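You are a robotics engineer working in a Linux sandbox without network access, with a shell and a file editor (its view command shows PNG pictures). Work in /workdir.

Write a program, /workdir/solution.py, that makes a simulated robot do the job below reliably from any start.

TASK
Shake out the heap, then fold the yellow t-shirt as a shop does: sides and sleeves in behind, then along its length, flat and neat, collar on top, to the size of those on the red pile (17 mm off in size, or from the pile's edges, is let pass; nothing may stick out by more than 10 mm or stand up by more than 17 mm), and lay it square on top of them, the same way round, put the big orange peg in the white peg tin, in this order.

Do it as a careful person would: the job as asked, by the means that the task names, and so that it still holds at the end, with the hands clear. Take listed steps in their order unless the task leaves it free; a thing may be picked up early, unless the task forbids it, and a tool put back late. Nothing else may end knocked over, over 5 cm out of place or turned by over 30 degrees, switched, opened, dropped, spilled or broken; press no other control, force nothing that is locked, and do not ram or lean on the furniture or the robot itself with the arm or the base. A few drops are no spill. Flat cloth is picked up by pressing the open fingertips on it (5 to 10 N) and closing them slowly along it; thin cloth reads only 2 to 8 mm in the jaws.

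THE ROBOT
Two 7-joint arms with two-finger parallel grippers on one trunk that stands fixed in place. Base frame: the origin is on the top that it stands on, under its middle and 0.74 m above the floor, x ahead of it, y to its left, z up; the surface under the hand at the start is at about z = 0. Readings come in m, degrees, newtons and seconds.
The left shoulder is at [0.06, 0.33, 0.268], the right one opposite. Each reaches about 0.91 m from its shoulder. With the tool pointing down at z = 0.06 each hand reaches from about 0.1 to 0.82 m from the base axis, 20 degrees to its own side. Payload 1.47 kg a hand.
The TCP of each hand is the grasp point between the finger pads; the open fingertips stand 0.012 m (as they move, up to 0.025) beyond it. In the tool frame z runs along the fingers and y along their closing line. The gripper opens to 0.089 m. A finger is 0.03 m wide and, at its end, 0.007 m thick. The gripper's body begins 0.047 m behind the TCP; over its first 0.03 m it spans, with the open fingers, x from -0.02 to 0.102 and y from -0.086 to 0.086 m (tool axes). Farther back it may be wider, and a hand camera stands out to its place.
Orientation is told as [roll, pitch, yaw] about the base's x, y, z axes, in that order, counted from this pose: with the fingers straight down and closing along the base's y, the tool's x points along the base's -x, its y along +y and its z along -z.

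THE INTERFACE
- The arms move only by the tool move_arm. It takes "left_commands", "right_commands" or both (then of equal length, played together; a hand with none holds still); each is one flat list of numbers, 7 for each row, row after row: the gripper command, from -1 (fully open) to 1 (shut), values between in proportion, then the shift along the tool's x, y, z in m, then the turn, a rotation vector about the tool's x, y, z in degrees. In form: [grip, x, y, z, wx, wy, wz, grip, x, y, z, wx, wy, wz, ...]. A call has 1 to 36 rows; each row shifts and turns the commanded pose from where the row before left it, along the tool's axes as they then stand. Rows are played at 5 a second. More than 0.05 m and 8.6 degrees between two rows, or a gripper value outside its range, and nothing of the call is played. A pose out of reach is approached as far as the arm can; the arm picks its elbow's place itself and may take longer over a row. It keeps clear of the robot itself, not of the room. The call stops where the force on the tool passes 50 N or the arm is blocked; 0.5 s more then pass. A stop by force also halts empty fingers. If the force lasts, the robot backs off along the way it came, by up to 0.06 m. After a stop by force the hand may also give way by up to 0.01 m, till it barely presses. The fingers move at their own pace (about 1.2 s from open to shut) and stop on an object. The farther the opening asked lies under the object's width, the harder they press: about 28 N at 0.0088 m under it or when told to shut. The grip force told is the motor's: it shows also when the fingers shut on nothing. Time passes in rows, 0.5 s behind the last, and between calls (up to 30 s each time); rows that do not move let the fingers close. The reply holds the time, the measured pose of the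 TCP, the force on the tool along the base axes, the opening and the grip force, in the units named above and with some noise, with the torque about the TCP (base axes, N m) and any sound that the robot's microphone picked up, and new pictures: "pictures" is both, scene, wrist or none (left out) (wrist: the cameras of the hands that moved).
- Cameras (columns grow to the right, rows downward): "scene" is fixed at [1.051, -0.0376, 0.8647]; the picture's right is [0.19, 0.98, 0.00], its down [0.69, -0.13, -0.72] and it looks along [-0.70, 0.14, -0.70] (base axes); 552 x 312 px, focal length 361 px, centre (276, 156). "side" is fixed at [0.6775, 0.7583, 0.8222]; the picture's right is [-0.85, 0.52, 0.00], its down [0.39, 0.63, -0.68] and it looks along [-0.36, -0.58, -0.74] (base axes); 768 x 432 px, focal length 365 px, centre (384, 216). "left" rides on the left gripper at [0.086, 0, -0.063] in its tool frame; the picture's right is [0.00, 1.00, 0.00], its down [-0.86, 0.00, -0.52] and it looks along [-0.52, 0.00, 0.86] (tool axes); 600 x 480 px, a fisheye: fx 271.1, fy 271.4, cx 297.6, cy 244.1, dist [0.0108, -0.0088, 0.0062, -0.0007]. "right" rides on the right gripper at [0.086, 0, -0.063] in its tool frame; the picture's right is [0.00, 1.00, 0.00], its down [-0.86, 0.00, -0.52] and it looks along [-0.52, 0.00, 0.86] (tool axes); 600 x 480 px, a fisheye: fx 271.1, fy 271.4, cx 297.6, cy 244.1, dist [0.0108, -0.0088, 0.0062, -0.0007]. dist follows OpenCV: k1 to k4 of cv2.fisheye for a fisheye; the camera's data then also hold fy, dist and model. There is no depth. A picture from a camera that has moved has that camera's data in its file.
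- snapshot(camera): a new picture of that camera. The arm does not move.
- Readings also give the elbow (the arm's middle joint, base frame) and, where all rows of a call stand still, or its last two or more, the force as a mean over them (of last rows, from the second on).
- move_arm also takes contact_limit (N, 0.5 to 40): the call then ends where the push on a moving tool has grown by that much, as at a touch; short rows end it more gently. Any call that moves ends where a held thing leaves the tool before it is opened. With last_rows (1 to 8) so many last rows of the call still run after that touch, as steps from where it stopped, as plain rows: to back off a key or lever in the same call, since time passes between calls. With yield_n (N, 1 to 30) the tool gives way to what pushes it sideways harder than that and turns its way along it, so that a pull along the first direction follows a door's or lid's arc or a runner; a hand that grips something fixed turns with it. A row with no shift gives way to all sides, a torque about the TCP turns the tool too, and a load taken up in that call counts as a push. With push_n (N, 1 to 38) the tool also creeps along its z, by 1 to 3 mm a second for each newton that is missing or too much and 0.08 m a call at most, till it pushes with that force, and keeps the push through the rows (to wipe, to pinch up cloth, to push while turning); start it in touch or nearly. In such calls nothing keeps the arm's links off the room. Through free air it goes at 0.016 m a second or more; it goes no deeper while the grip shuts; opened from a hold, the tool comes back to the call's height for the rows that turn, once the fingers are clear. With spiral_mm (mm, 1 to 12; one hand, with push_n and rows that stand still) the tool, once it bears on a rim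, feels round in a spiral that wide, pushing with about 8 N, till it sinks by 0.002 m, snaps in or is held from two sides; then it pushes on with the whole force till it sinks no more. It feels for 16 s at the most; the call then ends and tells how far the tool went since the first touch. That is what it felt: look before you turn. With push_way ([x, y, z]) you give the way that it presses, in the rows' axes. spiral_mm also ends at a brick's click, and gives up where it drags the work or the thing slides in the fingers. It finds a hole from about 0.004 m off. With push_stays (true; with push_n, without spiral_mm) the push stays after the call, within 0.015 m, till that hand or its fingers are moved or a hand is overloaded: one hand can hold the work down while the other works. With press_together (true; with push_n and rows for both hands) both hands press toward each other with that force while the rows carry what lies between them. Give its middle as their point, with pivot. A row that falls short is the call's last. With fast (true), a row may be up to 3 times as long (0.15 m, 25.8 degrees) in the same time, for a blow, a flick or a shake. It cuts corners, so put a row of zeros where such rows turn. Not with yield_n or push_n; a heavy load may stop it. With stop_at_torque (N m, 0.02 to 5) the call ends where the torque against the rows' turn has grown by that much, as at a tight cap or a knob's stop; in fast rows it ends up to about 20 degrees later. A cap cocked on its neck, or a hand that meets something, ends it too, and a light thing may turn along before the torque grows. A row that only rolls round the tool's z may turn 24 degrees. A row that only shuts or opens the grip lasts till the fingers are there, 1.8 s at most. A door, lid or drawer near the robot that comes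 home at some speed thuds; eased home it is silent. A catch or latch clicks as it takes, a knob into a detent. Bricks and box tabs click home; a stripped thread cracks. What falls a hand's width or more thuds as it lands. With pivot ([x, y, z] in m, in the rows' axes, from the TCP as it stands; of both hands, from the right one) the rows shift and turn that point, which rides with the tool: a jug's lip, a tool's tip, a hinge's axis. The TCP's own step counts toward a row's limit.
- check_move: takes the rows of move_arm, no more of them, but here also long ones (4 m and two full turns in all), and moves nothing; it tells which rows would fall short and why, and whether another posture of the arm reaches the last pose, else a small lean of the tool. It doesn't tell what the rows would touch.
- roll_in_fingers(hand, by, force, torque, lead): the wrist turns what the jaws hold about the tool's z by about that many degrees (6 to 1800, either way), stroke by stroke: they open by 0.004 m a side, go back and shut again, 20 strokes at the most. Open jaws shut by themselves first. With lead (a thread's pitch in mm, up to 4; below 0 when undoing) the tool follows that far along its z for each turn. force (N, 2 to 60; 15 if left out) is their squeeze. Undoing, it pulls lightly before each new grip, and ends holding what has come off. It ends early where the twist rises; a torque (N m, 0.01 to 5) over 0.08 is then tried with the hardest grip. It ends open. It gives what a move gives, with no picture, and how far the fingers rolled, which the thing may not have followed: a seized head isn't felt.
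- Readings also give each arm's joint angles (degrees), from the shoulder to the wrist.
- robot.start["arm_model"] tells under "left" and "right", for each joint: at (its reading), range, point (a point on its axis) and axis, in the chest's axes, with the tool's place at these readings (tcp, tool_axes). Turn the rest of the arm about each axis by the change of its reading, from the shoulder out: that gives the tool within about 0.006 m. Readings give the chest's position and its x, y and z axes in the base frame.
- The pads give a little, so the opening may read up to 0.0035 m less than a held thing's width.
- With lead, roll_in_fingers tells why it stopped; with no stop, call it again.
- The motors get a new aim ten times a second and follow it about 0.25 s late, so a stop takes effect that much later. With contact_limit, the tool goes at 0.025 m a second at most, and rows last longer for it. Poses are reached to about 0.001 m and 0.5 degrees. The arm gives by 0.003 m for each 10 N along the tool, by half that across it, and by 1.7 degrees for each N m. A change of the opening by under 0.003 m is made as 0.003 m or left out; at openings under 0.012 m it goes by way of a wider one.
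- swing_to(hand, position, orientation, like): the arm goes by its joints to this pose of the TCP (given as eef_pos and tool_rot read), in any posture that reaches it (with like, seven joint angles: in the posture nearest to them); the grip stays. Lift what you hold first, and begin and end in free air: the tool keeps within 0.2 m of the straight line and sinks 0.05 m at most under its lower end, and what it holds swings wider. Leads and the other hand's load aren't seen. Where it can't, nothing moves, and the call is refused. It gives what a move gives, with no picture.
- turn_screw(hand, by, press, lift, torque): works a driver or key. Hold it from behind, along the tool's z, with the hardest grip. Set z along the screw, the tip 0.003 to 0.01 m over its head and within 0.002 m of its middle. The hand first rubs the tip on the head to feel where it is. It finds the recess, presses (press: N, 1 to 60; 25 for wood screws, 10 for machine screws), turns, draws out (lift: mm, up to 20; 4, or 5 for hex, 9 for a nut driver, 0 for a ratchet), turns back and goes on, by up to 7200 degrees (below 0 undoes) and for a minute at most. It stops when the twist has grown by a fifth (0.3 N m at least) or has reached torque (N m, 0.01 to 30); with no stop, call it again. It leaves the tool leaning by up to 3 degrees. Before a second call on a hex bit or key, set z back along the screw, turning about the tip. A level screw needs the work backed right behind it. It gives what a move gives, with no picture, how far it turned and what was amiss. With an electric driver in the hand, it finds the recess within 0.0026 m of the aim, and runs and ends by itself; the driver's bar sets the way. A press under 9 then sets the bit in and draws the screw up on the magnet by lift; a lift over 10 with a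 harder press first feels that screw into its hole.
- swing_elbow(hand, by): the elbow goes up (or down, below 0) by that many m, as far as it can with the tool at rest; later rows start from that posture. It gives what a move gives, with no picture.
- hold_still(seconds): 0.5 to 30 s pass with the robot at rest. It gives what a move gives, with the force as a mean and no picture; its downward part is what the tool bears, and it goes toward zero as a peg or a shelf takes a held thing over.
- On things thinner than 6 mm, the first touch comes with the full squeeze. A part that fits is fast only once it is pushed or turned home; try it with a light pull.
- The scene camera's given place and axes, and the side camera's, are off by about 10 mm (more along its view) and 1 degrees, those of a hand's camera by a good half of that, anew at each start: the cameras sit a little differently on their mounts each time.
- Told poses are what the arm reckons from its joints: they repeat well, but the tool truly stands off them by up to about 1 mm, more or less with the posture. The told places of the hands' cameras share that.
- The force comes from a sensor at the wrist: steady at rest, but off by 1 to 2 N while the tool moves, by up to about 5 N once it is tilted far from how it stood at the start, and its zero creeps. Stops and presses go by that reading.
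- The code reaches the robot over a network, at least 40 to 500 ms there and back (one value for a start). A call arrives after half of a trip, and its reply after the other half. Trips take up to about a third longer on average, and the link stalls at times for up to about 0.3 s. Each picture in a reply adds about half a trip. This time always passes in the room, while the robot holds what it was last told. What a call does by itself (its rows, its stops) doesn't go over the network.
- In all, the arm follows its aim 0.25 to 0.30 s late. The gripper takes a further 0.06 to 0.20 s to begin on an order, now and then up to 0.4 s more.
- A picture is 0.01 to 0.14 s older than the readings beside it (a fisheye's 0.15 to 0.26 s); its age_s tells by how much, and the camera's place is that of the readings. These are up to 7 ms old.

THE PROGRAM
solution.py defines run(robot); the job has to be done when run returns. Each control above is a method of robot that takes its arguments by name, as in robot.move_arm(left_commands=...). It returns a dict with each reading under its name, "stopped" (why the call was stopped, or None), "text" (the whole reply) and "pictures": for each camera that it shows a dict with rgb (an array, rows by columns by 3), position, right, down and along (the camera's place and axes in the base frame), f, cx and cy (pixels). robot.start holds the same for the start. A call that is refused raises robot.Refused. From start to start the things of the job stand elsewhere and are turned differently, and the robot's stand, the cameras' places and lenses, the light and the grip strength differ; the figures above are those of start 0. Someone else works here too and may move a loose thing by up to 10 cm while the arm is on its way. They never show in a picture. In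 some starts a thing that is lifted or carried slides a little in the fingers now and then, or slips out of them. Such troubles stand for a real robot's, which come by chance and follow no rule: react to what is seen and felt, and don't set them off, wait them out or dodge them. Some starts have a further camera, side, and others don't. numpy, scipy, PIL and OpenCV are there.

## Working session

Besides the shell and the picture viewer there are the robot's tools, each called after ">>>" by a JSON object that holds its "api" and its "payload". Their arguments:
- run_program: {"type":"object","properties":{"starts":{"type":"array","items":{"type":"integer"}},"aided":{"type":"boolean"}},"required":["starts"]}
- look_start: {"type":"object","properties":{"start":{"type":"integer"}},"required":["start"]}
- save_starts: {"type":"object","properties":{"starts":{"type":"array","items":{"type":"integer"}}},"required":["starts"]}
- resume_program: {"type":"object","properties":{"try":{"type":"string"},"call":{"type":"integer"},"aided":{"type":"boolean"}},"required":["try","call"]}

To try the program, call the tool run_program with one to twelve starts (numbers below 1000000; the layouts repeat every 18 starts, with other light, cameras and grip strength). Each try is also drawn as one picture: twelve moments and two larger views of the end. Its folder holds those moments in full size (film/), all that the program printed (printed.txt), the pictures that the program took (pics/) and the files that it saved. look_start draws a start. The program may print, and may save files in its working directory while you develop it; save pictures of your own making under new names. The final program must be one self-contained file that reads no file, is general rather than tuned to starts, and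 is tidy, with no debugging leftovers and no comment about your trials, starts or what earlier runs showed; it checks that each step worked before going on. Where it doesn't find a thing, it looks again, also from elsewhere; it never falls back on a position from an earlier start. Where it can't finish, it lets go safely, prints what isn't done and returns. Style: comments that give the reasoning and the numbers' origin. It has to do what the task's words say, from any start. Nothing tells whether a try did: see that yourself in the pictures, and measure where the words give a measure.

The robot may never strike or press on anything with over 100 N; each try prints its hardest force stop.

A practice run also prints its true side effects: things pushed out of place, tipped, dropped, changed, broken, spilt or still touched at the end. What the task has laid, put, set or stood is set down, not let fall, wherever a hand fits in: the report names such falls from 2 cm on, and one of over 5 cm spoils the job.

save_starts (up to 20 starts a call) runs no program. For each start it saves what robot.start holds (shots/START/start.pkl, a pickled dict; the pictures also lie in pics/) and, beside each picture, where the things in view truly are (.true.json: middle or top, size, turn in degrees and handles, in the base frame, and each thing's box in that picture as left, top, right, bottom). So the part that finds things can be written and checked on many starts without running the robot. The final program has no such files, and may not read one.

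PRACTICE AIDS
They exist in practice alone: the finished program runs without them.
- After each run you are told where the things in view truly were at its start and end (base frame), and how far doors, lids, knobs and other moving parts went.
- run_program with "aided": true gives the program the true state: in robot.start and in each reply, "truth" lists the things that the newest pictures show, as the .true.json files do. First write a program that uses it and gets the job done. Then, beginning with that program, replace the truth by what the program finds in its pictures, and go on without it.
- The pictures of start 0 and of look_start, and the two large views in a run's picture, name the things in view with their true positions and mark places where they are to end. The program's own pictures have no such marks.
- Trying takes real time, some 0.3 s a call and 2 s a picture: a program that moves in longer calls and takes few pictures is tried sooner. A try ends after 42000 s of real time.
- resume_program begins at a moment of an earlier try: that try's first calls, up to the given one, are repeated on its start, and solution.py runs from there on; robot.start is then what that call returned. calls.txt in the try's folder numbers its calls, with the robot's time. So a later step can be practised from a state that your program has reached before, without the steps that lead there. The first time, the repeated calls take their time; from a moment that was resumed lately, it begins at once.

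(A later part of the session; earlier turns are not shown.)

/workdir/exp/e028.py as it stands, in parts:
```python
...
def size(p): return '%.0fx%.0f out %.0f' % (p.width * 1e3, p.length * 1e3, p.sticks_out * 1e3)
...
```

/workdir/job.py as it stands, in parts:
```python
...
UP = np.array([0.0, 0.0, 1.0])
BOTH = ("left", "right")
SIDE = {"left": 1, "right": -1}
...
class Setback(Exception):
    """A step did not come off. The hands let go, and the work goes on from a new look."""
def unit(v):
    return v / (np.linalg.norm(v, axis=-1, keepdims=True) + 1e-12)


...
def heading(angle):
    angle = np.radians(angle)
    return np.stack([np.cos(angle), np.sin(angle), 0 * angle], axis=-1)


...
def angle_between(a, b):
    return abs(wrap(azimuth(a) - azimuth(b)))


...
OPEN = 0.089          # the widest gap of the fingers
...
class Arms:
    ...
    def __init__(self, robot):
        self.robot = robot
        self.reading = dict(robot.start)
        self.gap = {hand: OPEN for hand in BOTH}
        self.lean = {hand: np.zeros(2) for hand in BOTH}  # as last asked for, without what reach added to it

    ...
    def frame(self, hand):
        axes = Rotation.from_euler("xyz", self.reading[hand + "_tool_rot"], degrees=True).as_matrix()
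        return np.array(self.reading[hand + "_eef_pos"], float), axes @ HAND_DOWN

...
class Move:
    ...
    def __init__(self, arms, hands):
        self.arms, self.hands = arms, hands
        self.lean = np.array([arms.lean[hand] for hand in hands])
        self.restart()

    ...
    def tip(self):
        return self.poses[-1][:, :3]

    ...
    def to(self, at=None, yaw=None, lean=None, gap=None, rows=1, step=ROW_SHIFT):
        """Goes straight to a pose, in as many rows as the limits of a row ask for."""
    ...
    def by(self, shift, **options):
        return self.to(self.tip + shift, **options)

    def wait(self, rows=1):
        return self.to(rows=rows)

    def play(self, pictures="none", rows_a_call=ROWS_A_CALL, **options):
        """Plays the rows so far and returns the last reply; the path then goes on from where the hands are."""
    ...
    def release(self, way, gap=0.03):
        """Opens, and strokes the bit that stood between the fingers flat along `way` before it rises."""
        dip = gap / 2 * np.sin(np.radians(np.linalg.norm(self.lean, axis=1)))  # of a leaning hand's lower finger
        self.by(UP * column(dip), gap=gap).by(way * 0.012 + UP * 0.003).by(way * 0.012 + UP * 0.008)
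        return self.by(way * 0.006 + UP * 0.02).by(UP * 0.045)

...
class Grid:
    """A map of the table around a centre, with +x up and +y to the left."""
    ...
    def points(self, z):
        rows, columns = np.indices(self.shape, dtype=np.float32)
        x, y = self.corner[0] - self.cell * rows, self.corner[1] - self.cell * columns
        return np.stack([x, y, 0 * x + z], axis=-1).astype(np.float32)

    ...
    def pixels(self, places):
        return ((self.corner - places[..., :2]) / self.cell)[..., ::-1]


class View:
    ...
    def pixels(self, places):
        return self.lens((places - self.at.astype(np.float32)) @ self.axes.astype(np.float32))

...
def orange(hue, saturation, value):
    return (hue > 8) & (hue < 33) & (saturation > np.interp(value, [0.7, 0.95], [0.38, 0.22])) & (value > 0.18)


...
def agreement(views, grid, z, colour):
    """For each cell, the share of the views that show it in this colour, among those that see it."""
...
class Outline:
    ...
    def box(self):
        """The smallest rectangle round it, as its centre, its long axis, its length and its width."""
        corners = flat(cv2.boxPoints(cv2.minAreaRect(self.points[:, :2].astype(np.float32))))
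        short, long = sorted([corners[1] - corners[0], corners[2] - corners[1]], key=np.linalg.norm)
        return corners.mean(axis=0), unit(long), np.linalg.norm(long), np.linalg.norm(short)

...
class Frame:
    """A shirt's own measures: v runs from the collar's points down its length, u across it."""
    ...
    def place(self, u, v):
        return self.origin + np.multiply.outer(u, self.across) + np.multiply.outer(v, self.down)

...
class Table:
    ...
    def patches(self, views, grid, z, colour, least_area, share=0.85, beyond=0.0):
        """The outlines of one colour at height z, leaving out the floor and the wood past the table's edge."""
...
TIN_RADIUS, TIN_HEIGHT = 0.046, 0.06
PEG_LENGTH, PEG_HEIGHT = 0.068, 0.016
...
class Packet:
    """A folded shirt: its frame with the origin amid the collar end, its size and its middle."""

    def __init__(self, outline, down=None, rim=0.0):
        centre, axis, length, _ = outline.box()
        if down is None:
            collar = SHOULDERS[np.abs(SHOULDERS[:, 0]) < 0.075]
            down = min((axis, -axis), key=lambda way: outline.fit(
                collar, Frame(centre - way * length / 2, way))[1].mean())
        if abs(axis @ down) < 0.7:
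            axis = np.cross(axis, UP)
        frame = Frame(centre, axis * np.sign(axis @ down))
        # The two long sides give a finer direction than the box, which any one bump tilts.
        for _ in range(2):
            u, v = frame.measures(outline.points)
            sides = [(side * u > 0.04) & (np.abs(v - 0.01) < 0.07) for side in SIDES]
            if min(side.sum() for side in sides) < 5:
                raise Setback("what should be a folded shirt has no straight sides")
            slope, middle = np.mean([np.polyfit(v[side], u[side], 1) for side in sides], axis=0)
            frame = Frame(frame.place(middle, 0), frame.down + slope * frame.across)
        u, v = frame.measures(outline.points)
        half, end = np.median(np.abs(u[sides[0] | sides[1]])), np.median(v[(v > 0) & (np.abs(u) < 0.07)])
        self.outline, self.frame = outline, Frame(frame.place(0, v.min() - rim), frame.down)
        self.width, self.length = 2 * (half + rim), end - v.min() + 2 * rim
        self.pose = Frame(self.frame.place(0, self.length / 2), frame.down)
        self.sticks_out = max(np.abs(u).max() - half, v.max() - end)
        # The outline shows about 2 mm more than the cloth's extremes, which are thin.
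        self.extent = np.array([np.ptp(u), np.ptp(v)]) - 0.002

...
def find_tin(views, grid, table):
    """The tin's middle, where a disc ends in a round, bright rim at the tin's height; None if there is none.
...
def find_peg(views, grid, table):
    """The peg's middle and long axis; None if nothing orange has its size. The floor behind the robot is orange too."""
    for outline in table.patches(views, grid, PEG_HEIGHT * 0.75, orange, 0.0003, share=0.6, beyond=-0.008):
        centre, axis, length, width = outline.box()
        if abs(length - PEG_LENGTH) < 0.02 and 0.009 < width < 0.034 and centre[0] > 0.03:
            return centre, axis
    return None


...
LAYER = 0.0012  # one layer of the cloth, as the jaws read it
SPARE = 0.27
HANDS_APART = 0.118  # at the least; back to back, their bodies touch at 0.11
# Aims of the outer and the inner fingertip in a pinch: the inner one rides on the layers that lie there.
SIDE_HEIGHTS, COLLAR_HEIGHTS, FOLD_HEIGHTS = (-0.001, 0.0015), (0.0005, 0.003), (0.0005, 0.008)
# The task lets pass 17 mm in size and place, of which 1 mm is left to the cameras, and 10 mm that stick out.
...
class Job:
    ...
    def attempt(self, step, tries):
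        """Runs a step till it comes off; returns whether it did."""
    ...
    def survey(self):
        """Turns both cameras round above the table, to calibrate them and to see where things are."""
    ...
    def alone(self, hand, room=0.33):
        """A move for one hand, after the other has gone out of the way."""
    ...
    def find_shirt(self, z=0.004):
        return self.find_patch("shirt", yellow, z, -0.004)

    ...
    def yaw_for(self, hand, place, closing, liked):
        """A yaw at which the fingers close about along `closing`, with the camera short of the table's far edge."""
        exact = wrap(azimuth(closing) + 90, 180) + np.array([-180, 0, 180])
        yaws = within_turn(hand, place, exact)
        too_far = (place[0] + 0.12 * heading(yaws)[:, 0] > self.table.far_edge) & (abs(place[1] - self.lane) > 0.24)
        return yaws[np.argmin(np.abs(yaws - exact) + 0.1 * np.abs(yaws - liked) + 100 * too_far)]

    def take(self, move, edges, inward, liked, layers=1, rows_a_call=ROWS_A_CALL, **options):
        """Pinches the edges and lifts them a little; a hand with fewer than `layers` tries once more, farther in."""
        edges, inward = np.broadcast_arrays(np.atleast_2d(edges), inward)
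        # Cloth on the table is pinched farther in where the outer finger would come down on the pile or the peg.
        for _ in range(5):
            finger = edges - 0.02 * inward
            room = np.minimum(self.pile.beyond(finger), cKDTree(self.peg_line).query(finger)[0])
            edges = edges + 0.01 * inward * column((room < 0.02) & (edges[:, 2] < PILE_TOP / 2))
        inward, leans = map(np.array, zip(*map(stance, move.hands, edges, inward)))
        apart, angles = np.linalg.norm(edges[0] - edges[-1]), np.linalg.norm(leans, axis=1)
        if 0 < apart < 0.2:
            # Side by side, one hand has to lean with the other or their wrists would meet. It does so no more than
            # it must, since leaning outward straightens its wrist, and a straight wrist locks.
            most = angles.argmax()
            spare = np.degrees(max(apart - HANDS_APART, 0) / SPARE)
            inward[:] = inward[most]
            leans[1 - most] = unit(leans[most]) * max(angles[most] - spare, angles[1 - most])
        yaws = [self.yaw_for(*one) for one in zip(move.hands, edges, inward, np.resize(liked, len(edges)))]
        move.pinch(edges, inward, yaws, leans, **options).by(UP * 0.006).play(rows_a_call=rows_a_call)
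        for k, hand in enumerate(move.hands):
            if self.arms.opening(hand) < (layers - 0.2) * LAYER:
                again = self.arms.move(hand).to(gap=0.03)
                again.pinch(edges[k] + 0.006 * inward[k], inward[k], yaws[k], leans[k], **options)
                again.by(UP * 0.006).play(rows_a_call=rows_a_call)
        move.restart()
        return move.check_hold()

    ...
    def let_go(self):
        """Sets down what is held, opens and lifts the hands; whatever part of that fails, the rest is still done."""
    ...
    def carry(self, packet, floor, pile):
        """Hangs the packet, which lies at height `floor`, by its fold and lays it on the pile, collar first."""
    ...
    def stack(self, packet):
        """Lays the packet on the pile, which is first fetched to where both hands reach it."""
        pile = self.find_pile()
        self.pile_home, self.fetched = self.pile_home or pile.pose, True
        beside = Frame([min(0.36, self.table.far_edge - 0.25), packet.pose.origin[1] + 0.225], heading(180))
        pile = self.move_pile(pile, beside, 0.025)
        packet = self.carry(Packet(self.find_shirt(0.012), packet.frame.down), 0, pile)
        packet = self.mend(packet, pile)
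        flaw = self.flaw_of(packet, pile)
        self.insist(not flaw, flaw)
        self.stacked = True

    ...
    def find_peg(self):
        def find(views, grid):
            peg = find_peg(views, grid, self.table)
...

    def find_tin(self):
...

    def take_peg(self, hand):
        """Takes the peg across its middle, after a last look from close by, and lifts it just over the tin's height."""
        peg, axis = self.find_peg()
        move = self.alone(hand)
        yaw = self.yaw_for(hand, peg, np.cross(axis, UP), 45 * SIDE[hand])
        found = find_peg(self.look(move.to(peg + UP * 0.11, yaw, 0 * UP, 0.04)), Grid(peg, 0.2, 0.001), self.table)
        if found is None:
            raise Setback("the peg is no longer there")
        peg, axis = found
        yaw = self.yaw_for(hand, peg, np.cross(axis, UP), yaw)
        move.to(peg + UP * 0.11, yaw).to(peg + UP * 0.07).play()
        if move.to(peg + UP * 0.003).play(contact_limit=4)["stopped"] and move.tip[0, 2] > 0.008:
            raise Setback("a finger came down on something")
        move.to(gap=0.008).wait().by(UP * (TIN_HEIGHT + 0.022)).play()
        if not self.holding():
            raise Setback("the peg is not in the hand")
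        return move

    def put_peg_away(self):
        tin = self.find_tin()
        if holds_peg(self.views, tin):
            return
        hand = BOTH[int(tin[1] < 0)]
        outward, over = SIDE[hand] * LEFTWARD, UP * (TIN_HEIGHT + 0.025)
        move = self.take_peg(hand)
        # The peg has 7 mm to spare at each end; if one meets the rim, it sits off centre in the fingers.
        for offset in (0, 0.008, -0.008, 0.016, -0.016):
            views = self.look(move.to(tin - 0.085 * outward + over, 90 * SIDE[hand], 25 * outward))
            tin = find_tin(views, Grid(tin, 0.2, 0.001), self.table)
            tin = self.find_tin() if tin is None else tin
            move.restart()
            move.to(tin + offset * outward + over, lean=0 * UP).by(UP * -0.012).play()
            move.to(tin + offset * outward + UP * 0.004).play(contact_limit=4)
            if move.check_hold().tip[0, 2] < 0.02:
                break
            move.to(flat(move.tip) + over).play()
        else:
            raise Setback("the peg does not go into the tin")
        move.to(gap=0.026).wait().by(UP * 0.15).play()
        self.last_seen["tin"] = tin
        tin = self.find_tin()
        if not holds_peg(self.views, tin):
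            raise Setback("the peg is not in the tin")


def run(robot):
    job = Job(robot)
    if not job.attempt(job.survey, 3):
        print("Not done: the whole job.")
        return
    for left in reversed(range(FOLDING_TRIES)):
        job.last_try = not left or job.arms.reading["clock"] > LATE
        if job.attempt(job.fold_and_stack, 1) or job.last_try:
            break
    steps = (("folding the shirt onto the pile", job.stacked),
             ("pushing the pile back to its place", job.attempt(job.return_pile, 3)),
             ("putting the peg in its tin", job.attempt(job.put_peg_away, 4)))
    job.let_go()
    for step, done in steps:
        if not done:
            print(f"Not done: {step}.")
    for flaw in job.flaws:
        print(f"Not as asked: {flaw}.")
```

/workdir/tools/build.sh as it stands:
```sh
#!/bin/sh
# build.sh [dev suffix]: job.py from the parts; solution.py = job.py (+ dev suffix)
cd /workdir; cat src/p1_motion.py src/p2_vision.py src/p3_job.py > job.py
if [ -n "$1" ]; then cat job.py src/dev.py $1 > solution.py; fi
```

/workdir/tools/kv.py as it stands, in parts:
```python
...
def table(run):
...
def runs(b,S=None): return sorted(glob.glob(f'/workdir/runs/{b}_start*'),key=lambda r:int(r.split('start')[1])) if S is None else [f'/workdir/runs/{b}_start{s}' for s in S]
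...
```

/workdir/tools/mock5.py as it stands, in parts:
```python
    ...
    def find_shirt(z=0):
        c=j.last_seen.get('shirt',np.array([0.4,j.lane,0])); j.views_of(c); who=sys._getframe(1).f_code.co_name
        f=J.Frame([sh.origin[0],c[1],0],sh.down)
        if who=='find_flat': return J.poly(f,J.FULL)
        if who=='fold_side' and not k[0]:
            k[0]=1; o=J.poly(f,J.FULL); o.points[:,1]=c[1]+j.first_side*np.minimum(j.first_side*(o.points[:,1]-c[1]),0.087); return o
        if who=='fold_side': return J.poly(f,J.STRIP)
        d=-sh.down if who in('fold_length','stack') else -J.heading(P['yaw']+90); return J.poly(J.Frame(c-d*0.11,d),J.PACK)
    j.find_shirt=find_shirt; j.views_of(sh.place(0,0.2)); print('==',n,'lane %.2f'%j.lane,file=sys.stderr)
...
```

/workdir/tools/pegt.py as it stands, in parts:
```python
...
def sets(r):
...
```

```bash
cd /workdir; cat src/dev.py; cat exp/e031.py; cat tools/sur.py; cat tools/fin.py; cat tools/pure.py; cat tools/hs2.py; cat tools/lay.py
```

```text
# ===== development only =====
import sys, os, re, time, contextlib, traceback, pickle
np.set_printoptions(precision=3, suppress=True, linewidth=220)
_m = re.search(r'start(\d+)', os.getcwd()); START = int(_m.group(1)) if _m else -1
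SCENE = set()
_call = Arms.call; _N = [0]; _TRUTH = {}; _K = [0]
def call(self, control, **k):
    t = time.time(); c = self.reading.get('clock', 0); _N[0] += 1
    names = [f.name for f in traceback.extract_stack() if f.name not in ('call', 'play', 'look', '<module>', 'run', 'main', 'w')]; who = names[-2:]
    if k.get('pictures') == 'none' and set(names) & SCENE: k['pictures'] = 'both'
    L = _call(self, control, **k); R = self.reading
    print('#%d %s %s t=%.1f (+%.1f) real %.0f' % (_N[0], control[:5], '/'.join(who), R['clock'], R['clock'] - c, time.time() - t), L['stopped'] or '')
    for h in BOTH:
        if h + '_commands' in k or k.get('hand') == h:
            p = self.pose(h); print('     ', h[0], p[:3], 'yaw %.0f lean' % p[3], p[4:6].round(), 'F', R[h + '_ft_force'], 'o', R[h + '_opening'], 'q', np.round(R[h + '_joint angles']).astype(int).tolist())
    for l in L['text'].split('\n'):
        if not re.match(r'(clock|left_|right_|chest|(left|right) joints allow)', l) and l.strip(): print('      >', l[:300])
    T = L.get('truth', []) if k.get('pictures', 'none') != 'none' else []
    if isinstance(T, dict): T = T.get('things', T)
    for t in T:
        if t['name'] == 'yellow t-shirt': print('      Y corners', t['corners'], 'own', t['own_corners'], 'neck', t['neck'], 'top', t['top_z'], 'open', t['lies_open']); _TRUTH['Y'] = t
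        if t['name'] == 'folded red t-shirt': print('      R', t['centre'], t['yaw']); _TRUTH['R'] = t
    return L
Arms.call = call
def keep(tag, views, grid, z, outline=None):
    _K[0] += 1
    pickle.dump(dict(tag=tag, n=_N[0], z=z, views=[(dict(v.picture, rgb=cv2.imencode('.jpg', v.rgb, [1, 96])[1]), v.opening, v.at, v.axes) for v in views],
                     centre=grid.corner - grid.cell * np.array(grid.shape) / 2, outline=None if outline is None else outline.points), open('k%02d_%s.pkl' % (_K[0], tag), 'wb'))
_patches = Table.patches
def patches(self, views, grid, z, colour, *a, **k):
    r = _patches(self, views, grid, z, colour, *a, **k)
    if len(views) <= 4:
        who = [f.name for f in traceback.extract_stack() if f.name in dir(Job) and f.name not in ('search', 'find_patch', 'find_shirt')]
        keep(who[-1] if who else 'x', views, grid, z, r[0] if r else None); print('   KEEP', _K[0], who[-1:], r and (r[0].centre[:2], round(r[0].area, 4)))
    return r
Table.patches = patches
_pk = Packet.__init__
def pk(self, *a, **k):
    _pk(self, *a, **k); print('   PACKET', self.pose.origin[:2], 'collar az %.1f  %.3f x %.3f out %.3f' % (azimuth(-self.frame.down), self.width, self.length, self.sticks_out))
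Packet.__init__ = pk
_ts = Job.take_stock
def ts(self, pairs):
    _ts(self, pairs); print('   STOCK lane %.3f xe %.3f' % (self.lane, self.table.far_edge), self.last_seen); pickle.dump((self.table.corners, self.errors, self.lane), open('stock.pkl', 'wb'))
Job.take_stock = ts
main = run
def run(robot):
    t0 = time.time()
    with open('log.txt', 'w', buffering=1) as f, contextlib.redirect_stdout(f):
        try: main(robot)
        except Exception: traceback.print_exc(file=f); print(traceback.format_exc()[-200:], file=sys.stderr)
    print('real', int(time.time() - t0), 'calls', _N[0])
def say(*a): print(*a, file=sys.stderr); print('SAY', *a)
def main(robot):
    global SPARE
    j = Job(robot); j.survey(); j.find_pile()
    Move.check_hold = lambda m: m
    lane, SPARE, xs = {352: (0.10, 0.27, (0.11, 0.10)), 370: (0.10, 0.18, (0.11, 0.10)), 388: (0.12, 0.18, (0.115, 0.10)), 354: (-0.165, 0.18, (0.165, 0.145))}[START]
    for x in xs:
        j.lane = lane
        j.views_of(np.array([0.33, j.lane, 0]))
        print('=== x', x)
        strip = Frame([x, j.lane, 0], heading(0))
        edges = strip.place(0.075 * SIDES, np.array([0.012, 0.012]))
        try:
            move = j.take(j.arms.move(*BOTH), edges, strip.down, 90 * SIDES, layers=0, inside=0.033, heights=(0.003, 0.0055))
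            u, v = strip.measures(move.tip)
            move.fold_over(strip.place(u, 2 * 0.229 + 0.025 - v) + UP * 0.016, 15)
            move.release(strip.down, 0.035).play()
            say(j.lane, x, 'ok')
        except Setback as e:
            say(j.lane, x, str(e)[:100]); j.let_go()
"""sur.py batches: cache the survey's views; report what take_stock finds"""
from kv import *
import json
def pic(f):
    d=json.load(open(f[:-4]+'.json')); d['rgb']=cv2.imread(f)[...,::-1].copy(); return d
def survey(r):
    F=sorted(f for f in glob.glob(r+'/pics/*.png') if re.search(r'\d+_(left|right).png',f) and '/000_' not in f)[:10]
    if len(F)<10 or not os.path.exists(r+'/stock.pkl'): return None
    E=pickle.load(open(r+'/stock.pkl','rb'))[1]
    return [View(pic(f),OPEN,E['left' if 'left' in os.path.basename(f) else 'right']) for f in F]
if __name__=='__main__':
  for b in sys.argv[1:]:
    for r in runs(b):
        V=survey(r)
        if V is None: continue
        t=table(r); g=Grid([0.4,0.0],np.array([0.4,0.9]),0.002)
        peg,tin=find_peg(V,g,t),find_tin(V,g,t); s=int(r.split('start')[1])
        print(b,s,s%18,'peg',None if peg is None else peg[0][:2],'tin',None if tin is None else tin[:2],flush=True)
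"""fin.py batch [starts]: every laid view with outline, measured against the pile as last seen"""
from kv import *
from slv import enh
from states import as_outline
ims=[];L=[]
for r in runs(sys.argv[1],list(map(int,sys.argv[2:])) or None):
    F=files(r); la=[f for f in F if 'laid' in f]
    if not la: continue
    red_=[f for f in F[:F.index(la[0])] if 'red' in f][-1]; P=Packet(as_outline(load(red_)['outline']),rim=PILE_RIM)
    row=[]
    for f in la:
        d=load(f); o=as_outline(d['outline'])
        try: k=Packet(o,P.frame.down)
        except Setback: continue
        still=np.linalg.norm(k.pose.origin-P.pose.origin)<.035
        print(r.split('start')[1],os.path.basename(f)[1:3],'size %.0f x %.0f ext %.0f x %.0f out %.1f'%(k.width*1e3,k.length*1e3,*(k.extent*1e3),k.sticks_out*1e3),('edge %.1f (pile %.0f x %.0f)'%(k.edge_miss(P)*1e3,P.width*1e3,P.length*1e3)) if still else '')
        im,g,_=draw(f,half=(.145,.125),cell=.001,edge=False); im=enh(im)
        cv2.polylines(im,[g.pixels(d['outline']).round().astype(np.int32)],True,(255,0,0),1)
        if still: cv2.polylines(im,[g.pixels(P.pose.place(np.array([-1,1,1,-1])*.0945,np.array([-1,-1,1,1])*.1145)).round().astype(np.int32)],True,(0,0,255),1)
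        row.append((im,r.split('start')[1]+' '+os.path.basename(f)[1:3],still))
    st=[x for x in row if x[2]]
    for x in ([st[0],st[-1]] if st else [])+[row[-1]]: ims.append(x[0]); L.append(x[1])
montage(ims,'/workdir/view/a.png',6,1.0,L)
"""pure.py batch [starts]: rebuild kNN pkl + stock.pkl from the pics of a run without dev logging"""
from kv import *
import json, job
def pic(f):
    d=json.load(open(f[:-4]+'.json')); d['rgb']=cv2.imread(f)[...,::-1].copy(); return d
for r in runs(sys.argv[1],list(map(int,sys.argv[2:])) or None):
    F=sorted(f for f in glob.glob(r+'/pics/*.png') if re.search(r'\d+_(left|right).png',f) and '/000_' not in f)
    it=[(int(os.path.basename(f)[:3]),'left' if 'left' in os.path.basename(f) else 'right',f) for f in F]
    j=Job.__new__(Job); j.errors={h:np.zeros(7) for h in BOTH}; j.last_seen={}
    j.take_stock([[View(pic(it[2*k+i][2]),OPEN,np.zeros(7)) for i in (0,1)] for k in range(5)])
    pickle.dump((j.table.corners,j.errors,j.lane),open(r+'/stock.pkl','wb'))
    it=it[10:]; k=0; K=0; hist=[]
    for f in glob.glob(r+'/k*.pkl'): os.remove(f)
    while k<len(it):
        grp=it[k:k+2] if k+1<len(it) and it[k+1][0]-it[k][0]<=(2 if it[k][1]==it[k+1][1]=="left" else 1) else it[k:k+1]; k+=len(grp)
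        V=[View(pic(f),OPEN,j.errors[h]) for _,h,f in grp]
        c=np.mean([v.at+v.axes[:,2]*(v.at[2]/-v.axes[2,2]) for v in V],axis=0)
        if len(V)==2 and grp[0][1]!=grp[1][1]: c=flat((V[0].at+V[1].at)/2)
        g=Grid(c,np.array([.36,.42]),.0015); tag='v'; z=0.004; o=None
        near=lambda O:[x for x in O if np.linalg.norm(flat(x.centre-c))<.16]
        Y=near(j.table.patches(V,g,0.004,yellow,.008,beyond=-.004)); R=near(j.table.patches(V,g,PILE_TOP-.005,red,.008,beyond=.01))
        if R and not Y: tag,z,o='red',PILE_TOP-.005,R[0]
        else:
            Y2=near(j.table.patches(V,g,PILE_TOP+.012,yellow,.008,beyond=.01))
            if Y2 and Y2[0].area<.06 and (not Y or Y2[0].area>Y[0].area*0.93) and 'pile' in j.last_seen and j.last_seen.get('folded'): pass
            if Y:
                o=Y[0]; tag='shirt'
                _,_,l,w=o.box()
                if l<.31 and w<.27 and o.area>.033:
                    z=PILE_TOP+.012 if hist[-2:]==['red','packet'] or hist[-1]=='laid' else .012; tag='packet' if z<.02 else 'laid'
                    o=near(j.table.patches(V,g,z,yellow,.008,beyond=.01))[0]
        K+=1; hist.append(tag)
        pickle.dump(dict(tag=tag,n=grp[0][0],z=z,views=[(dict(v.picture,rgb=cv2.imencode('.jpg',v.rgb,[1,96])[1]),v.opening,v.at,v.axes) for v in V],centre=c[:2],outline=None if o is None else o.points),open(r+'/k%02d_%s.pkl'%(K,tag),'wb'))
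    print(r.split('start')[1],'lane %.3f'%j.lane,' '.join(os.path.basename(f)[4:-4][:3] for f in files(r)),flush=True)
"""hs2.py batch: heights from the last laid pair"""
from hm import *
b=sys.argv[1]; S=list(map(int,sys.argv[2:])) or None; ims=[];L=[]
for r in runs(b,S):
    F=[f for f in files(r,'laid') if len(load(f)['V'])==2]
    if not F: continue
    fl=.042
    im,c,h,q=show(F[-1],fl,half=(0.14,0.125),cell=.001)
    m=morph(yellow(*hsv(im[...,::-1].copy())),cv2.MORPH_ERODE,12)&(q>.3); hh=ndimage.median_filter(h,7)[m]-fl
    ims+=[im,c]; L+=[r.split('start')[1],'med %.0f p99 %.0f n%.0f%%'%(np.median(hh)*1e3,np.percentile(hh,99)*1e3,m.sum()/340)]
montage(ims,'/workdir/view/a.png',6,1.0,L)
"""lay.py batches: where the first laid packet lies relative to the pile (as measured)"""
from kv import *
from states import as_outline
for b in sys.argv[1:]:
  for r in runs(b):
    F=files(r); la=[f for f in F if re.search('laid|_carry',os.path.basename(f))]
    if not la: continue
    pre=F[:F.index(la[0])]
    red_=[f for f in pre if re.search('red|find_pile',os.path.basename(f))][-1]; P=Packet(as_outline(load(red_)['outline']),rim=PILE_RIM)
    try:
        k0=Packet(as_outline(load(pre[-1])['outline']),P.frame.down)
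        k=Packet(as_outline(load(la[0])['outline']),P.frame.down)
    except Exception as e: print(r,e); continue
    u,v=P.frame.measures(k.frame.origin); u2,v2=P.frame.measures(k.frame.place(0,k.length))
    print(b,r.split('start')[1],'before %.0fx%.0f laid %.0fx%.0f'%(k0.width*1e3,k0.length*1e3,k.width*1e3,k.length*1e3),'collar u %5.1f v %5.1f  fold u %5.1f v %5.1f'%(u*1e3,v*1e3,u2*1e3,(v2-P.length)*1e3),'edge %.0f'%(k.edge_miss(P)*1e3),'pile',P.pose.origin[:2])
```

```bash
cd /workdir; python3 - <<'E'
import re
def sub(f,a,b):
    s=open(f).read(); assert s.count(a)==1,(f,a,s.count(a)); open(f,'w').write(s.replace(a,b))
J='src/p3_job.py'; V='src/p2_vision.py'
sub(J,"SPARE = 0.27\n","")
sub(J,'''            # Side by side, one hand has to lean with the other or their wrists would meet. It does so no more than
            # it must, since leaning outward straightens its wrist, and a straight wrist locks.
            most = angles.argmax()
            spare = np.degrees(max(apart - HANDS_APART, 0) / SPARE)
''','''            # Side by side, one hand has to lean with the other or their bodies would meet, 0.18 m above the tips.
            # It leans no more than it must, since leaning outward straightens its wrist, and a straight wrist locks.
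            most = angles.argmax()
            spare = np.degrees(max(apart - HANDS_APART, 0) / 0.18)
''')
sub(V,'''    return (hue > 8) & (hue < 33) & (saturation > np.interp(value, [0.7, 0.95], [0.38, 0.22])) & (value > 0.18)
''','''    """Glare turns the peg a pale pink."""
    return (hue > 8) & (hue < 36) & (saturation > np.interp(value, [0.45, 0.75], [0.38, 0.2])) & (value > 0.18)


def planks_or_tin(hue, saturation, _):
    return ((hue > 64) & (hue < 335)) | (saturation < 0.15)
''')
sub(V,'''    """The peg's middle and long axis; None if nothing orange has its size. The floor behind the robot is orange too."""
    for outline in table.patches(views, grid, PEG_HEIGHT * 0.75, orange, 0.0003, share=0.6, beyond=-0.008):
        centre, axis, length, width = outline.box()
        if abs(length - PEG_LENGTH) < 0.02 and 0.009 < width < 0.034 and centre[0] > 0.03:
            return centre, axis
    return None
''','''    """The peg's middle and long axis; None if nothing orange has its size and lies free on the table.

    Strips along the edges of the shirts and of the floor look orange too, but they have planks on one side only.
    """
    z = 0.75 * PEG_HEIGHT
    for outline in table.patches(views, grid, z, orange, 0.0003, share=0.6, beyond=-0.008):
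        centre, axis, length, width = outline.box()
        if abs(length - PEG_LENGTH) < 0.02 and 0.009 < width < 0.034 and centre[0] > 0.03:
            near = Grid(centre, 0.06, 0.002)
            ring = near.pixels(outline.points + 0.012 * outline.normals)
            if ndimage.map_coordinates(agreement(views, near, z, planks_or_tin), ring.T[::-1], order=0).mean() > 0.58:
                return centre, axis
    return None
''')
sub(V,"    def __init__(self, outline, down=None, rim=0.0):","    def __init__(self, outline, down=None, rim=0.0, least_length=0.0):")
sub(V,'''        self.outline, self.frame = outline, Frame(frame.place(0, v.min() - rim), frame.down)
        self.width, self.length = 2 * (half + rim), end - v.min() + 2 * rim
''','''        start = min(v.min(), end - least_length)
        self.outline, self.frame = outline, Frame(frame.place(0, start - rim), frame.down)
        self.width, self.length = 2 * (half + rim), end - start + 2 * rim
''')
sub(V,"np.array([np.ptp(u), np.ptp(v)]) - 0.002","np.array([np.ptp(u), v.max() - start]) - 0.002")
sub(J,'''        move.release(strip.down, 0.035).play()
        return Packet(self.find_shirt(0.012), -strip.down)
''','''        move.release(strip.down, 0.035).play()
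        return self.find_packet(-strip.down)

    def find_packet(self, down):
        """A collar that hangs over the table's far edge is out of sight, and is taken to end where it was laid."""
        outline = self.find_shirt(0.012)
        overhangs = outline.points[:, 0].max() > self.table.far_edge - 0.008
        return Packet(outline, down, least_length=self.pile.length if overhangs else 0.0)
''')
sub(J,"self.carry(Packet(self.find_shirt(0.012), packet.frame.down), 0, pile)","self.carry(self.find_packet(packet.frame.down), 0, pile)")
sub(J,'''    def take_peg(self, hand):
        """Takes the peg across its middle, after a last look from close by, and lifts it just over the tin's height."""
        peg, axis = self.find_peg()
        move = self.alone(hand)
''','''    def grip_on_table(self, move, spot, yaw):
        move.to(spot + UP * 0.11, yaw, 0 * UP).to(spot + UP * 0.07).play()
        if move.to(spot + UP * 0.003).play(contact_limit=4)["stopped"] and move.tip[0, 2] > 0.008:
            raise Setback("a finger came down on something")
        return move.to(gap=0.008).wait()

    def draw_peg_clear(self, hand, peg, tin):
        """Draws the peg away from the tin between fingers that close along its wall, whichever way the peg lies."""
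        away = unit(peg - tin)
        yaw = self.yaw_for(hand, peg, np.cross(away, UP), 45 * SIDE[hand])
        self.last_seen["peg"] = tin + away * (TIN_RADIUS + FINGER_ROOM + 0.025)
        move = self.grip_on_table(self.alone(hand).to(gap=OPEN), peg + 0.005 * away, yaw)
        move.to(self.last_seen["peg"] + UP * 0.004, step=0.02).wait().to(gap=OPEN).by(UP * 0.12).play()

    def take_peg(self, hand, tin):
        """Takes the peg across its middle, after a last look from close by, and lifts it just over the tin's height."""
        peg, axis = self.find_peg()
        if np.linalg.norm(peg - tin) < TIN_RADIUS + FINGER_ROOM:
            self.draw_peg_clear(hand, peg, tin)
            peg, axis = self.find_peg()
        move = self.alone(hand)
''')
sub(J,'''        yaw = self.yaw_for(hand, peg, np.cross(axis, UP), yaw)
        move.to(peg + UP * 0.11, yaw).to(peg + UP * 0.07).play()
        if move.to(peg + UP * 0.003).play(contact_limit=4)["stopped"] and move.tip[0, 2] > 0.008:
            raise Setback("a finger came down on something")
        move.to(gap=0.008).wait().by(UP * (TIN_HEIGHT + 0.022)).play()
''','''        self.grip_on_table(move, peg, self.yaw_for(hand, peg, np.cross(axis, UP), yaw))
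        move.by(UP * (TIN_HEIGHT + 0.022)).play()
''')
sub(J,"move = self.take_peg(hand)","move = self.take_peg(hand, tin)")
sub(J,"job.attempt(job.put_peg_away, 4)","job.attempt(job.put_peg_away, 6)")
sub(J,"HANDS_APART = 0.118  # at the least; back to back, their bodies touch at 0.11\n","HANDS_APART = 0.118  # at the least; back to back, their bodies touch at 0.11\nFINGER_ROOM = 0.058  # from the middle of a gap of 0.04 to a finger's link, at the height of the tin's rim\n")
E
sh tools/build.sh; awk 'length>120{print FILENAME": "FNR}' job.py; python3 -m pyflakes job.py 2>/dev/null; sed -i "s/who in('fold_length','stack')/who in('fold_length','stack','find_packet')/" tools/mock5.py; time python3 tools/mock5.py 6 10 12 17 2>&1 | tail -60
```

```text
== 6 lane 0.12
   stance right [0.56 0.28 0.  ] skew 15 [24.  6. -0.] span 0.624
   stance left [0.19 0.19 0.  ] skew 0 [-0. 10.  0.] span 0.151
   push False [0.36 0.34 0.  ] 0
   stance left [0.24 0.4  0.04] skew 0 [  0. -10.  -0.] span 0.148
   push False [0.356 0.661 0.   ] -2
   clock 420 calls 187
== 10 lane 0.10
   stance left [0.26 0.33 0.  ] skew 0 [-5. -0.  0.] span 0.154
   stance left [0.26 0.33 0.  ] skew 0 [-5.  0. -0.] span 0.154
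   stance right [0.5  0.26 0.  ] skew 0 [15. -0.  0.] span 0.635
   stance left [0.14 0.17 0.  ] skew 0 [ 0. 15. -0.] span 0.168
   push True [0.33  0.646 0.   ] 0
   push False [0.33  0.324 0.   ] 0
   stance left [0.21 0.39 0.04] skew 0 [  0. -20.  -0.] span 0.149
   push False [0.246 0.645 0.   ] 0
   push True [0.164 0.645 0.   ] 0
   clock 446 calls 200
== 12 lane -0.17
   stance right [ 0.27 -0.38  0.  ] skew 0 [-4.  3.  0.] span 0.165
   stance left [ 0.56 -0.33  0.  ] skew -30 [ 26. -15.  -0.] span 0.624
   stance right [ 0.19 -0.24  0.  ] skew 0 [ -0. -20.   0.] span 0.152
   push True [0.343 0.206 0.   ] 13
   push False [0.36  0.059 0.   ] 0
   push False [0.306 0.196 0.   ] 13
   clock 466 calls 206
== 17 lane 0.15
   stance right [0.56 0.31 0.  ] skew 15 [29.  8. -0.] span 0.633
   stance left [0.19 0.22 0.  ] skew 0 [ 0. 15. -0.] span 0.148
   push False [0.359 0.372 0.   ] 0
   stance left [0.24 0.44 0.04] skew 0 [ 0. -5. -0.] span 0.150
   push False [0.287 0.617 0.   ] 29
   clock 415 calls 183
real	0m4.819s
user	0m4.507s
sys	0m0.200s
```

```bash
cd /workdir/tools; time timeout 560 python3 sur.py 029 028 027 2>&1 | tail -40
```

```text
029 343 1 peg [ 0.298 -0.253] tin [ 0.372 -0.38 ]
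029 346 4 peg [ 0.31  -0.285] tin [ 0.42  -0.352]
029 348 6 peg [ 0.312 -0.164] tin [ 0.39  -0.268]
029 349 7 peg [ 0.259 -0.231] tin [ 0.332 -0.358]
029 351 9 peg [ 0.302 -0.407] tin [ 0.368 -0.536]
029 352 10 peg [ 0.155 -0.178] tin [ 0.266 -0.276]
029 353 11 peg [ 0.299 -0.509] tin [ 0.37  -0.624]
029 354 12 peg [ 0.26  -0.538] tin [ 0.3  -0.67]
029 355 13 peg [ 0.247 -0.552] tin [ 0.294 -0.682]
029 357 15 peg [ 0.293 -0.411] tin [ 0.346 -0.506]
029 358 16 peg [ 0.298 -0.531] tin [ 0.436 -0.628]
029 359 17 peg [ 0.256 -0.137] tin [ 0.316 -0.302]
028 318 12 peg [ 0.259 -0.536] tin [ 0.298 -0.668]
028 319 13 peg [ 0.25  -0.555] tin [ 0.298 -0.686]
028 320 14 peg [ 0.202 -0.186] tin [ 0.302 -0.32 ]
028 321 15 peg [ 0.292 -0.41 ] tin [ 0.344 -0.508]
028 322 16 peg [ 0.296 -0.53 ] tin [ 0.432 -0.628]
028 323 17 peg [ 0.258 -0.135] tin [ 0.316 -0.302]
028 325 1 peg [ 0.298 -0.254] tin [ 0.372 -0.38 ]
028 327 3 peg [ 0.298 -0.214] tin [ 0.4   -0.332]
028 328 4 peg [ 0.308 -0.283] tin [ 0.418 -0.354]
028 330 6 peg [ 0.313 -0.164] tin [ 0.392 -0.27 ]
028 331 7 peg [ 0.258 -0.231] tin [ 0.332 -0.358]
028 333 9 peg [ 0.303 -0.407] tin [ 0.368 -0.536]
027 300 12 peg [ 0.261 -0.535] tin [ 0.3   -0.668]
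027 301 13 peg [ 0.247 -0.557] tin [ 0.294 -0.686]
027 302 14 peg [ 0.203 -0.184] tin [ 0.3  -0.32]
027 305 17 peg [ 0.257 -0.137] tin [ 0.316 -0.302]
027 306 0 peg [ 0.24  -0.279] tin [ 0.378 -0.404]
027 308 2 peg [ 0.213 -0.23 ] tin [ 0.324 -0.35 ]
027 309 3 peg [ 0.298 -0.215] tin [ 0.402 -0.334]
027 311 5 peg [ 0.312 -0.438] tin [ 0.342 -0.544]
027 312 6 peg [ 0.312 -0.163] tin [ 0.39  -0.268]
027 314 8 peg [ 0.31  -0.376] tin [ 0.398 -0.556]
027 316 10 peg [ 0.155 -0.182] tin [ 0.266 -0.276]
027 317 11 peg [ 0.299 -0.511] tin [ 0.37  -0.628]
real	0m59.916s
user	0m57.980s
sys	0m3.697s
```

```bash
cd /workdir/tools; cat > pegt3.py <<'E'
from pegt import *
n=0;bad=0
for b in sys.argv[1:]:
    for r in runs(b):
        if not os.path.exists(r+'/stock.pkl'): continue
        t=table(r); s=int(r.split('start')[1]); P=np.array(lay(s%18)['big orange peg']['centre'][:2])
        for tag,V,g,c in sets(r):
            if c is None: continue
            x=find_peg(V,g,t); near=np.linalg.norm(c[:2]-P)<0.13; n+=1
            e=None if x is None else round(np.linalg.norm(x[0][:2]-P)*1e3)
            if (x is None and near) or (x is not None and e>6): print(b,s,tag,'near' if near else '',e,flush=True)
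print(n)
E
time timeout 570 python3 pegt3.py 029 027 2>&1 | tail -60
```

```text
029 349 62_v near 45
029 349 63_v near 85
029 349 64_v near 84
029 349 65_v near 88
029 349 66_v near 89
029 349 67_v near 84
029 349 68_v near 84
029 349 69_v near 91
029 349 70_v near 84
029 349 71_v near 85
029 349 72_v near 91
029 349 73_v near 89
029 351 39_v near None
029 351 49_v near None
029 351 50_v near None
029 352 36_v near None
029 353 23_v near None
029 353 24_v near None
029 354 23_v near None
029 354 24_v near None
029 355 25_v near 60
029 355 26_v near 60
029 355 27_v near 59
029 355 28_v near None
029 355 29_v near None
029 357 21_v near None
029 357 22_v near None
029 359 23_v near None
027 300 25_v near None
027 300 26_v near None
027 300 27_v near None
027 301 24_v near None
027 301 25_v near None
027 302 20_v  8
027 302 23_v near None
027 305 18_v  74
027 305 19_v near 76
027 305 20_v near 76
027 305 21_v near None
027 308 20_v  9
027 308 24_v  35
027 308 25_v near 34
027 308 27_v near 34
027 308 28_v near 35
027 308 29_v near None
027 309 18_v  7
027 309 21_v near None
027 311 22_v near None
027 311 23_v near None
027 311 24_v near None
027 312 25_v near 10
027 312 26_v near 9
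027 312 27_v near 9
027 312 28_v near None
027 312 29_v near None
027 316 23_v near None
027 317 21_v near None
027 317 22_v near None
027 317 23_v near None
679
real	0m25.937s
user	0m26.037s
sys	0m1.816s
```

```bash
cd /workdir; cat > exp/e032.py <<'E'
def say(*a): print(*a, file=sys.stderr); print('SAY', *a)
def main(robot):
    j = Job(robot); j.survey()
    # (azimuth from the tin, angle between peg axis and the radius, gap to the wall)
    az, rel, gap = {349: (90, 90, 0.005), 354: (90, 45, 0.004), 352: (170, 90, 0.004), 358: (60, 0, 0.005), 348: (-10, 70, 0.004), 353: (200, 120, 0.004)}[START]
    tin = j.find_tin(); hand = BOTH[int(tin[1] < 0)]
    move = j.take_peg(hand, tin)
    r = TIN_RADIUS + gap + 0.034 * abs(np.cos(np.radians(rel))) + 0.008 * abs(np.sin(np.radians(rel)))
    spot = tin + heading(az) * (TIN_RADIUS + 0.075)
    yaw = j.yaw_for(hand, spot, heading(az + rel + 90), 0)
    move.to(spot + UP * 0.085, yaw).to(spot + UP * 0.004, step=0.02).wait().to(gap=0.03).wait().by(UP * 0.02).to(gap=0).play()
    # push it toward the wall with the shut fingers
    half = 0.034 * abs(np.cos(np.radians(rel))) + 0.008 * abs(np.sin(np.radians(rel)))
    if rel % 180 == 90:
        move.by(UP * 0.02).to(spot + heading(az) * 0.03 + UP * 0.04).to(spot + heading(az) * 0.03 + UP * 0.004).to(tin + heading(az) * (r + 0.008 + 0.007) + UP * 0.004, step=0.01).wait().by(heading(az) * 0.02).by(UP * 0.12).play()
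    else:
        move.to(gap=0.03).wait().to(spot + UP * 0.003).to(gap=0.008).wait().play()
        move.to(tin + heading(az) * r + UP * 0.004, step=0.01).play(contact_limit=4)
        move.to(gap=0.024).wait().by(UP * 0.12).play()
    j.last_seen['peg'] = tin + heading(az) * r
    p, a = j.find_peg(); say('placed r %.3f rel %.0f' % (np.linalg.norm(p - tin), angle_between(a, p - tin)))
    say('result', j.attempt(j.put_peg_away, 3)); j.let_go()
E
sh tools/build.sh exp/e032.py; grep -n "SCENE" src/dev.py | head -3
```

```text
7:SCENE = set()
12:    if k.get('pictures') == 'none' and set(names) & SCENE: k['pictures'] = 'both'
```

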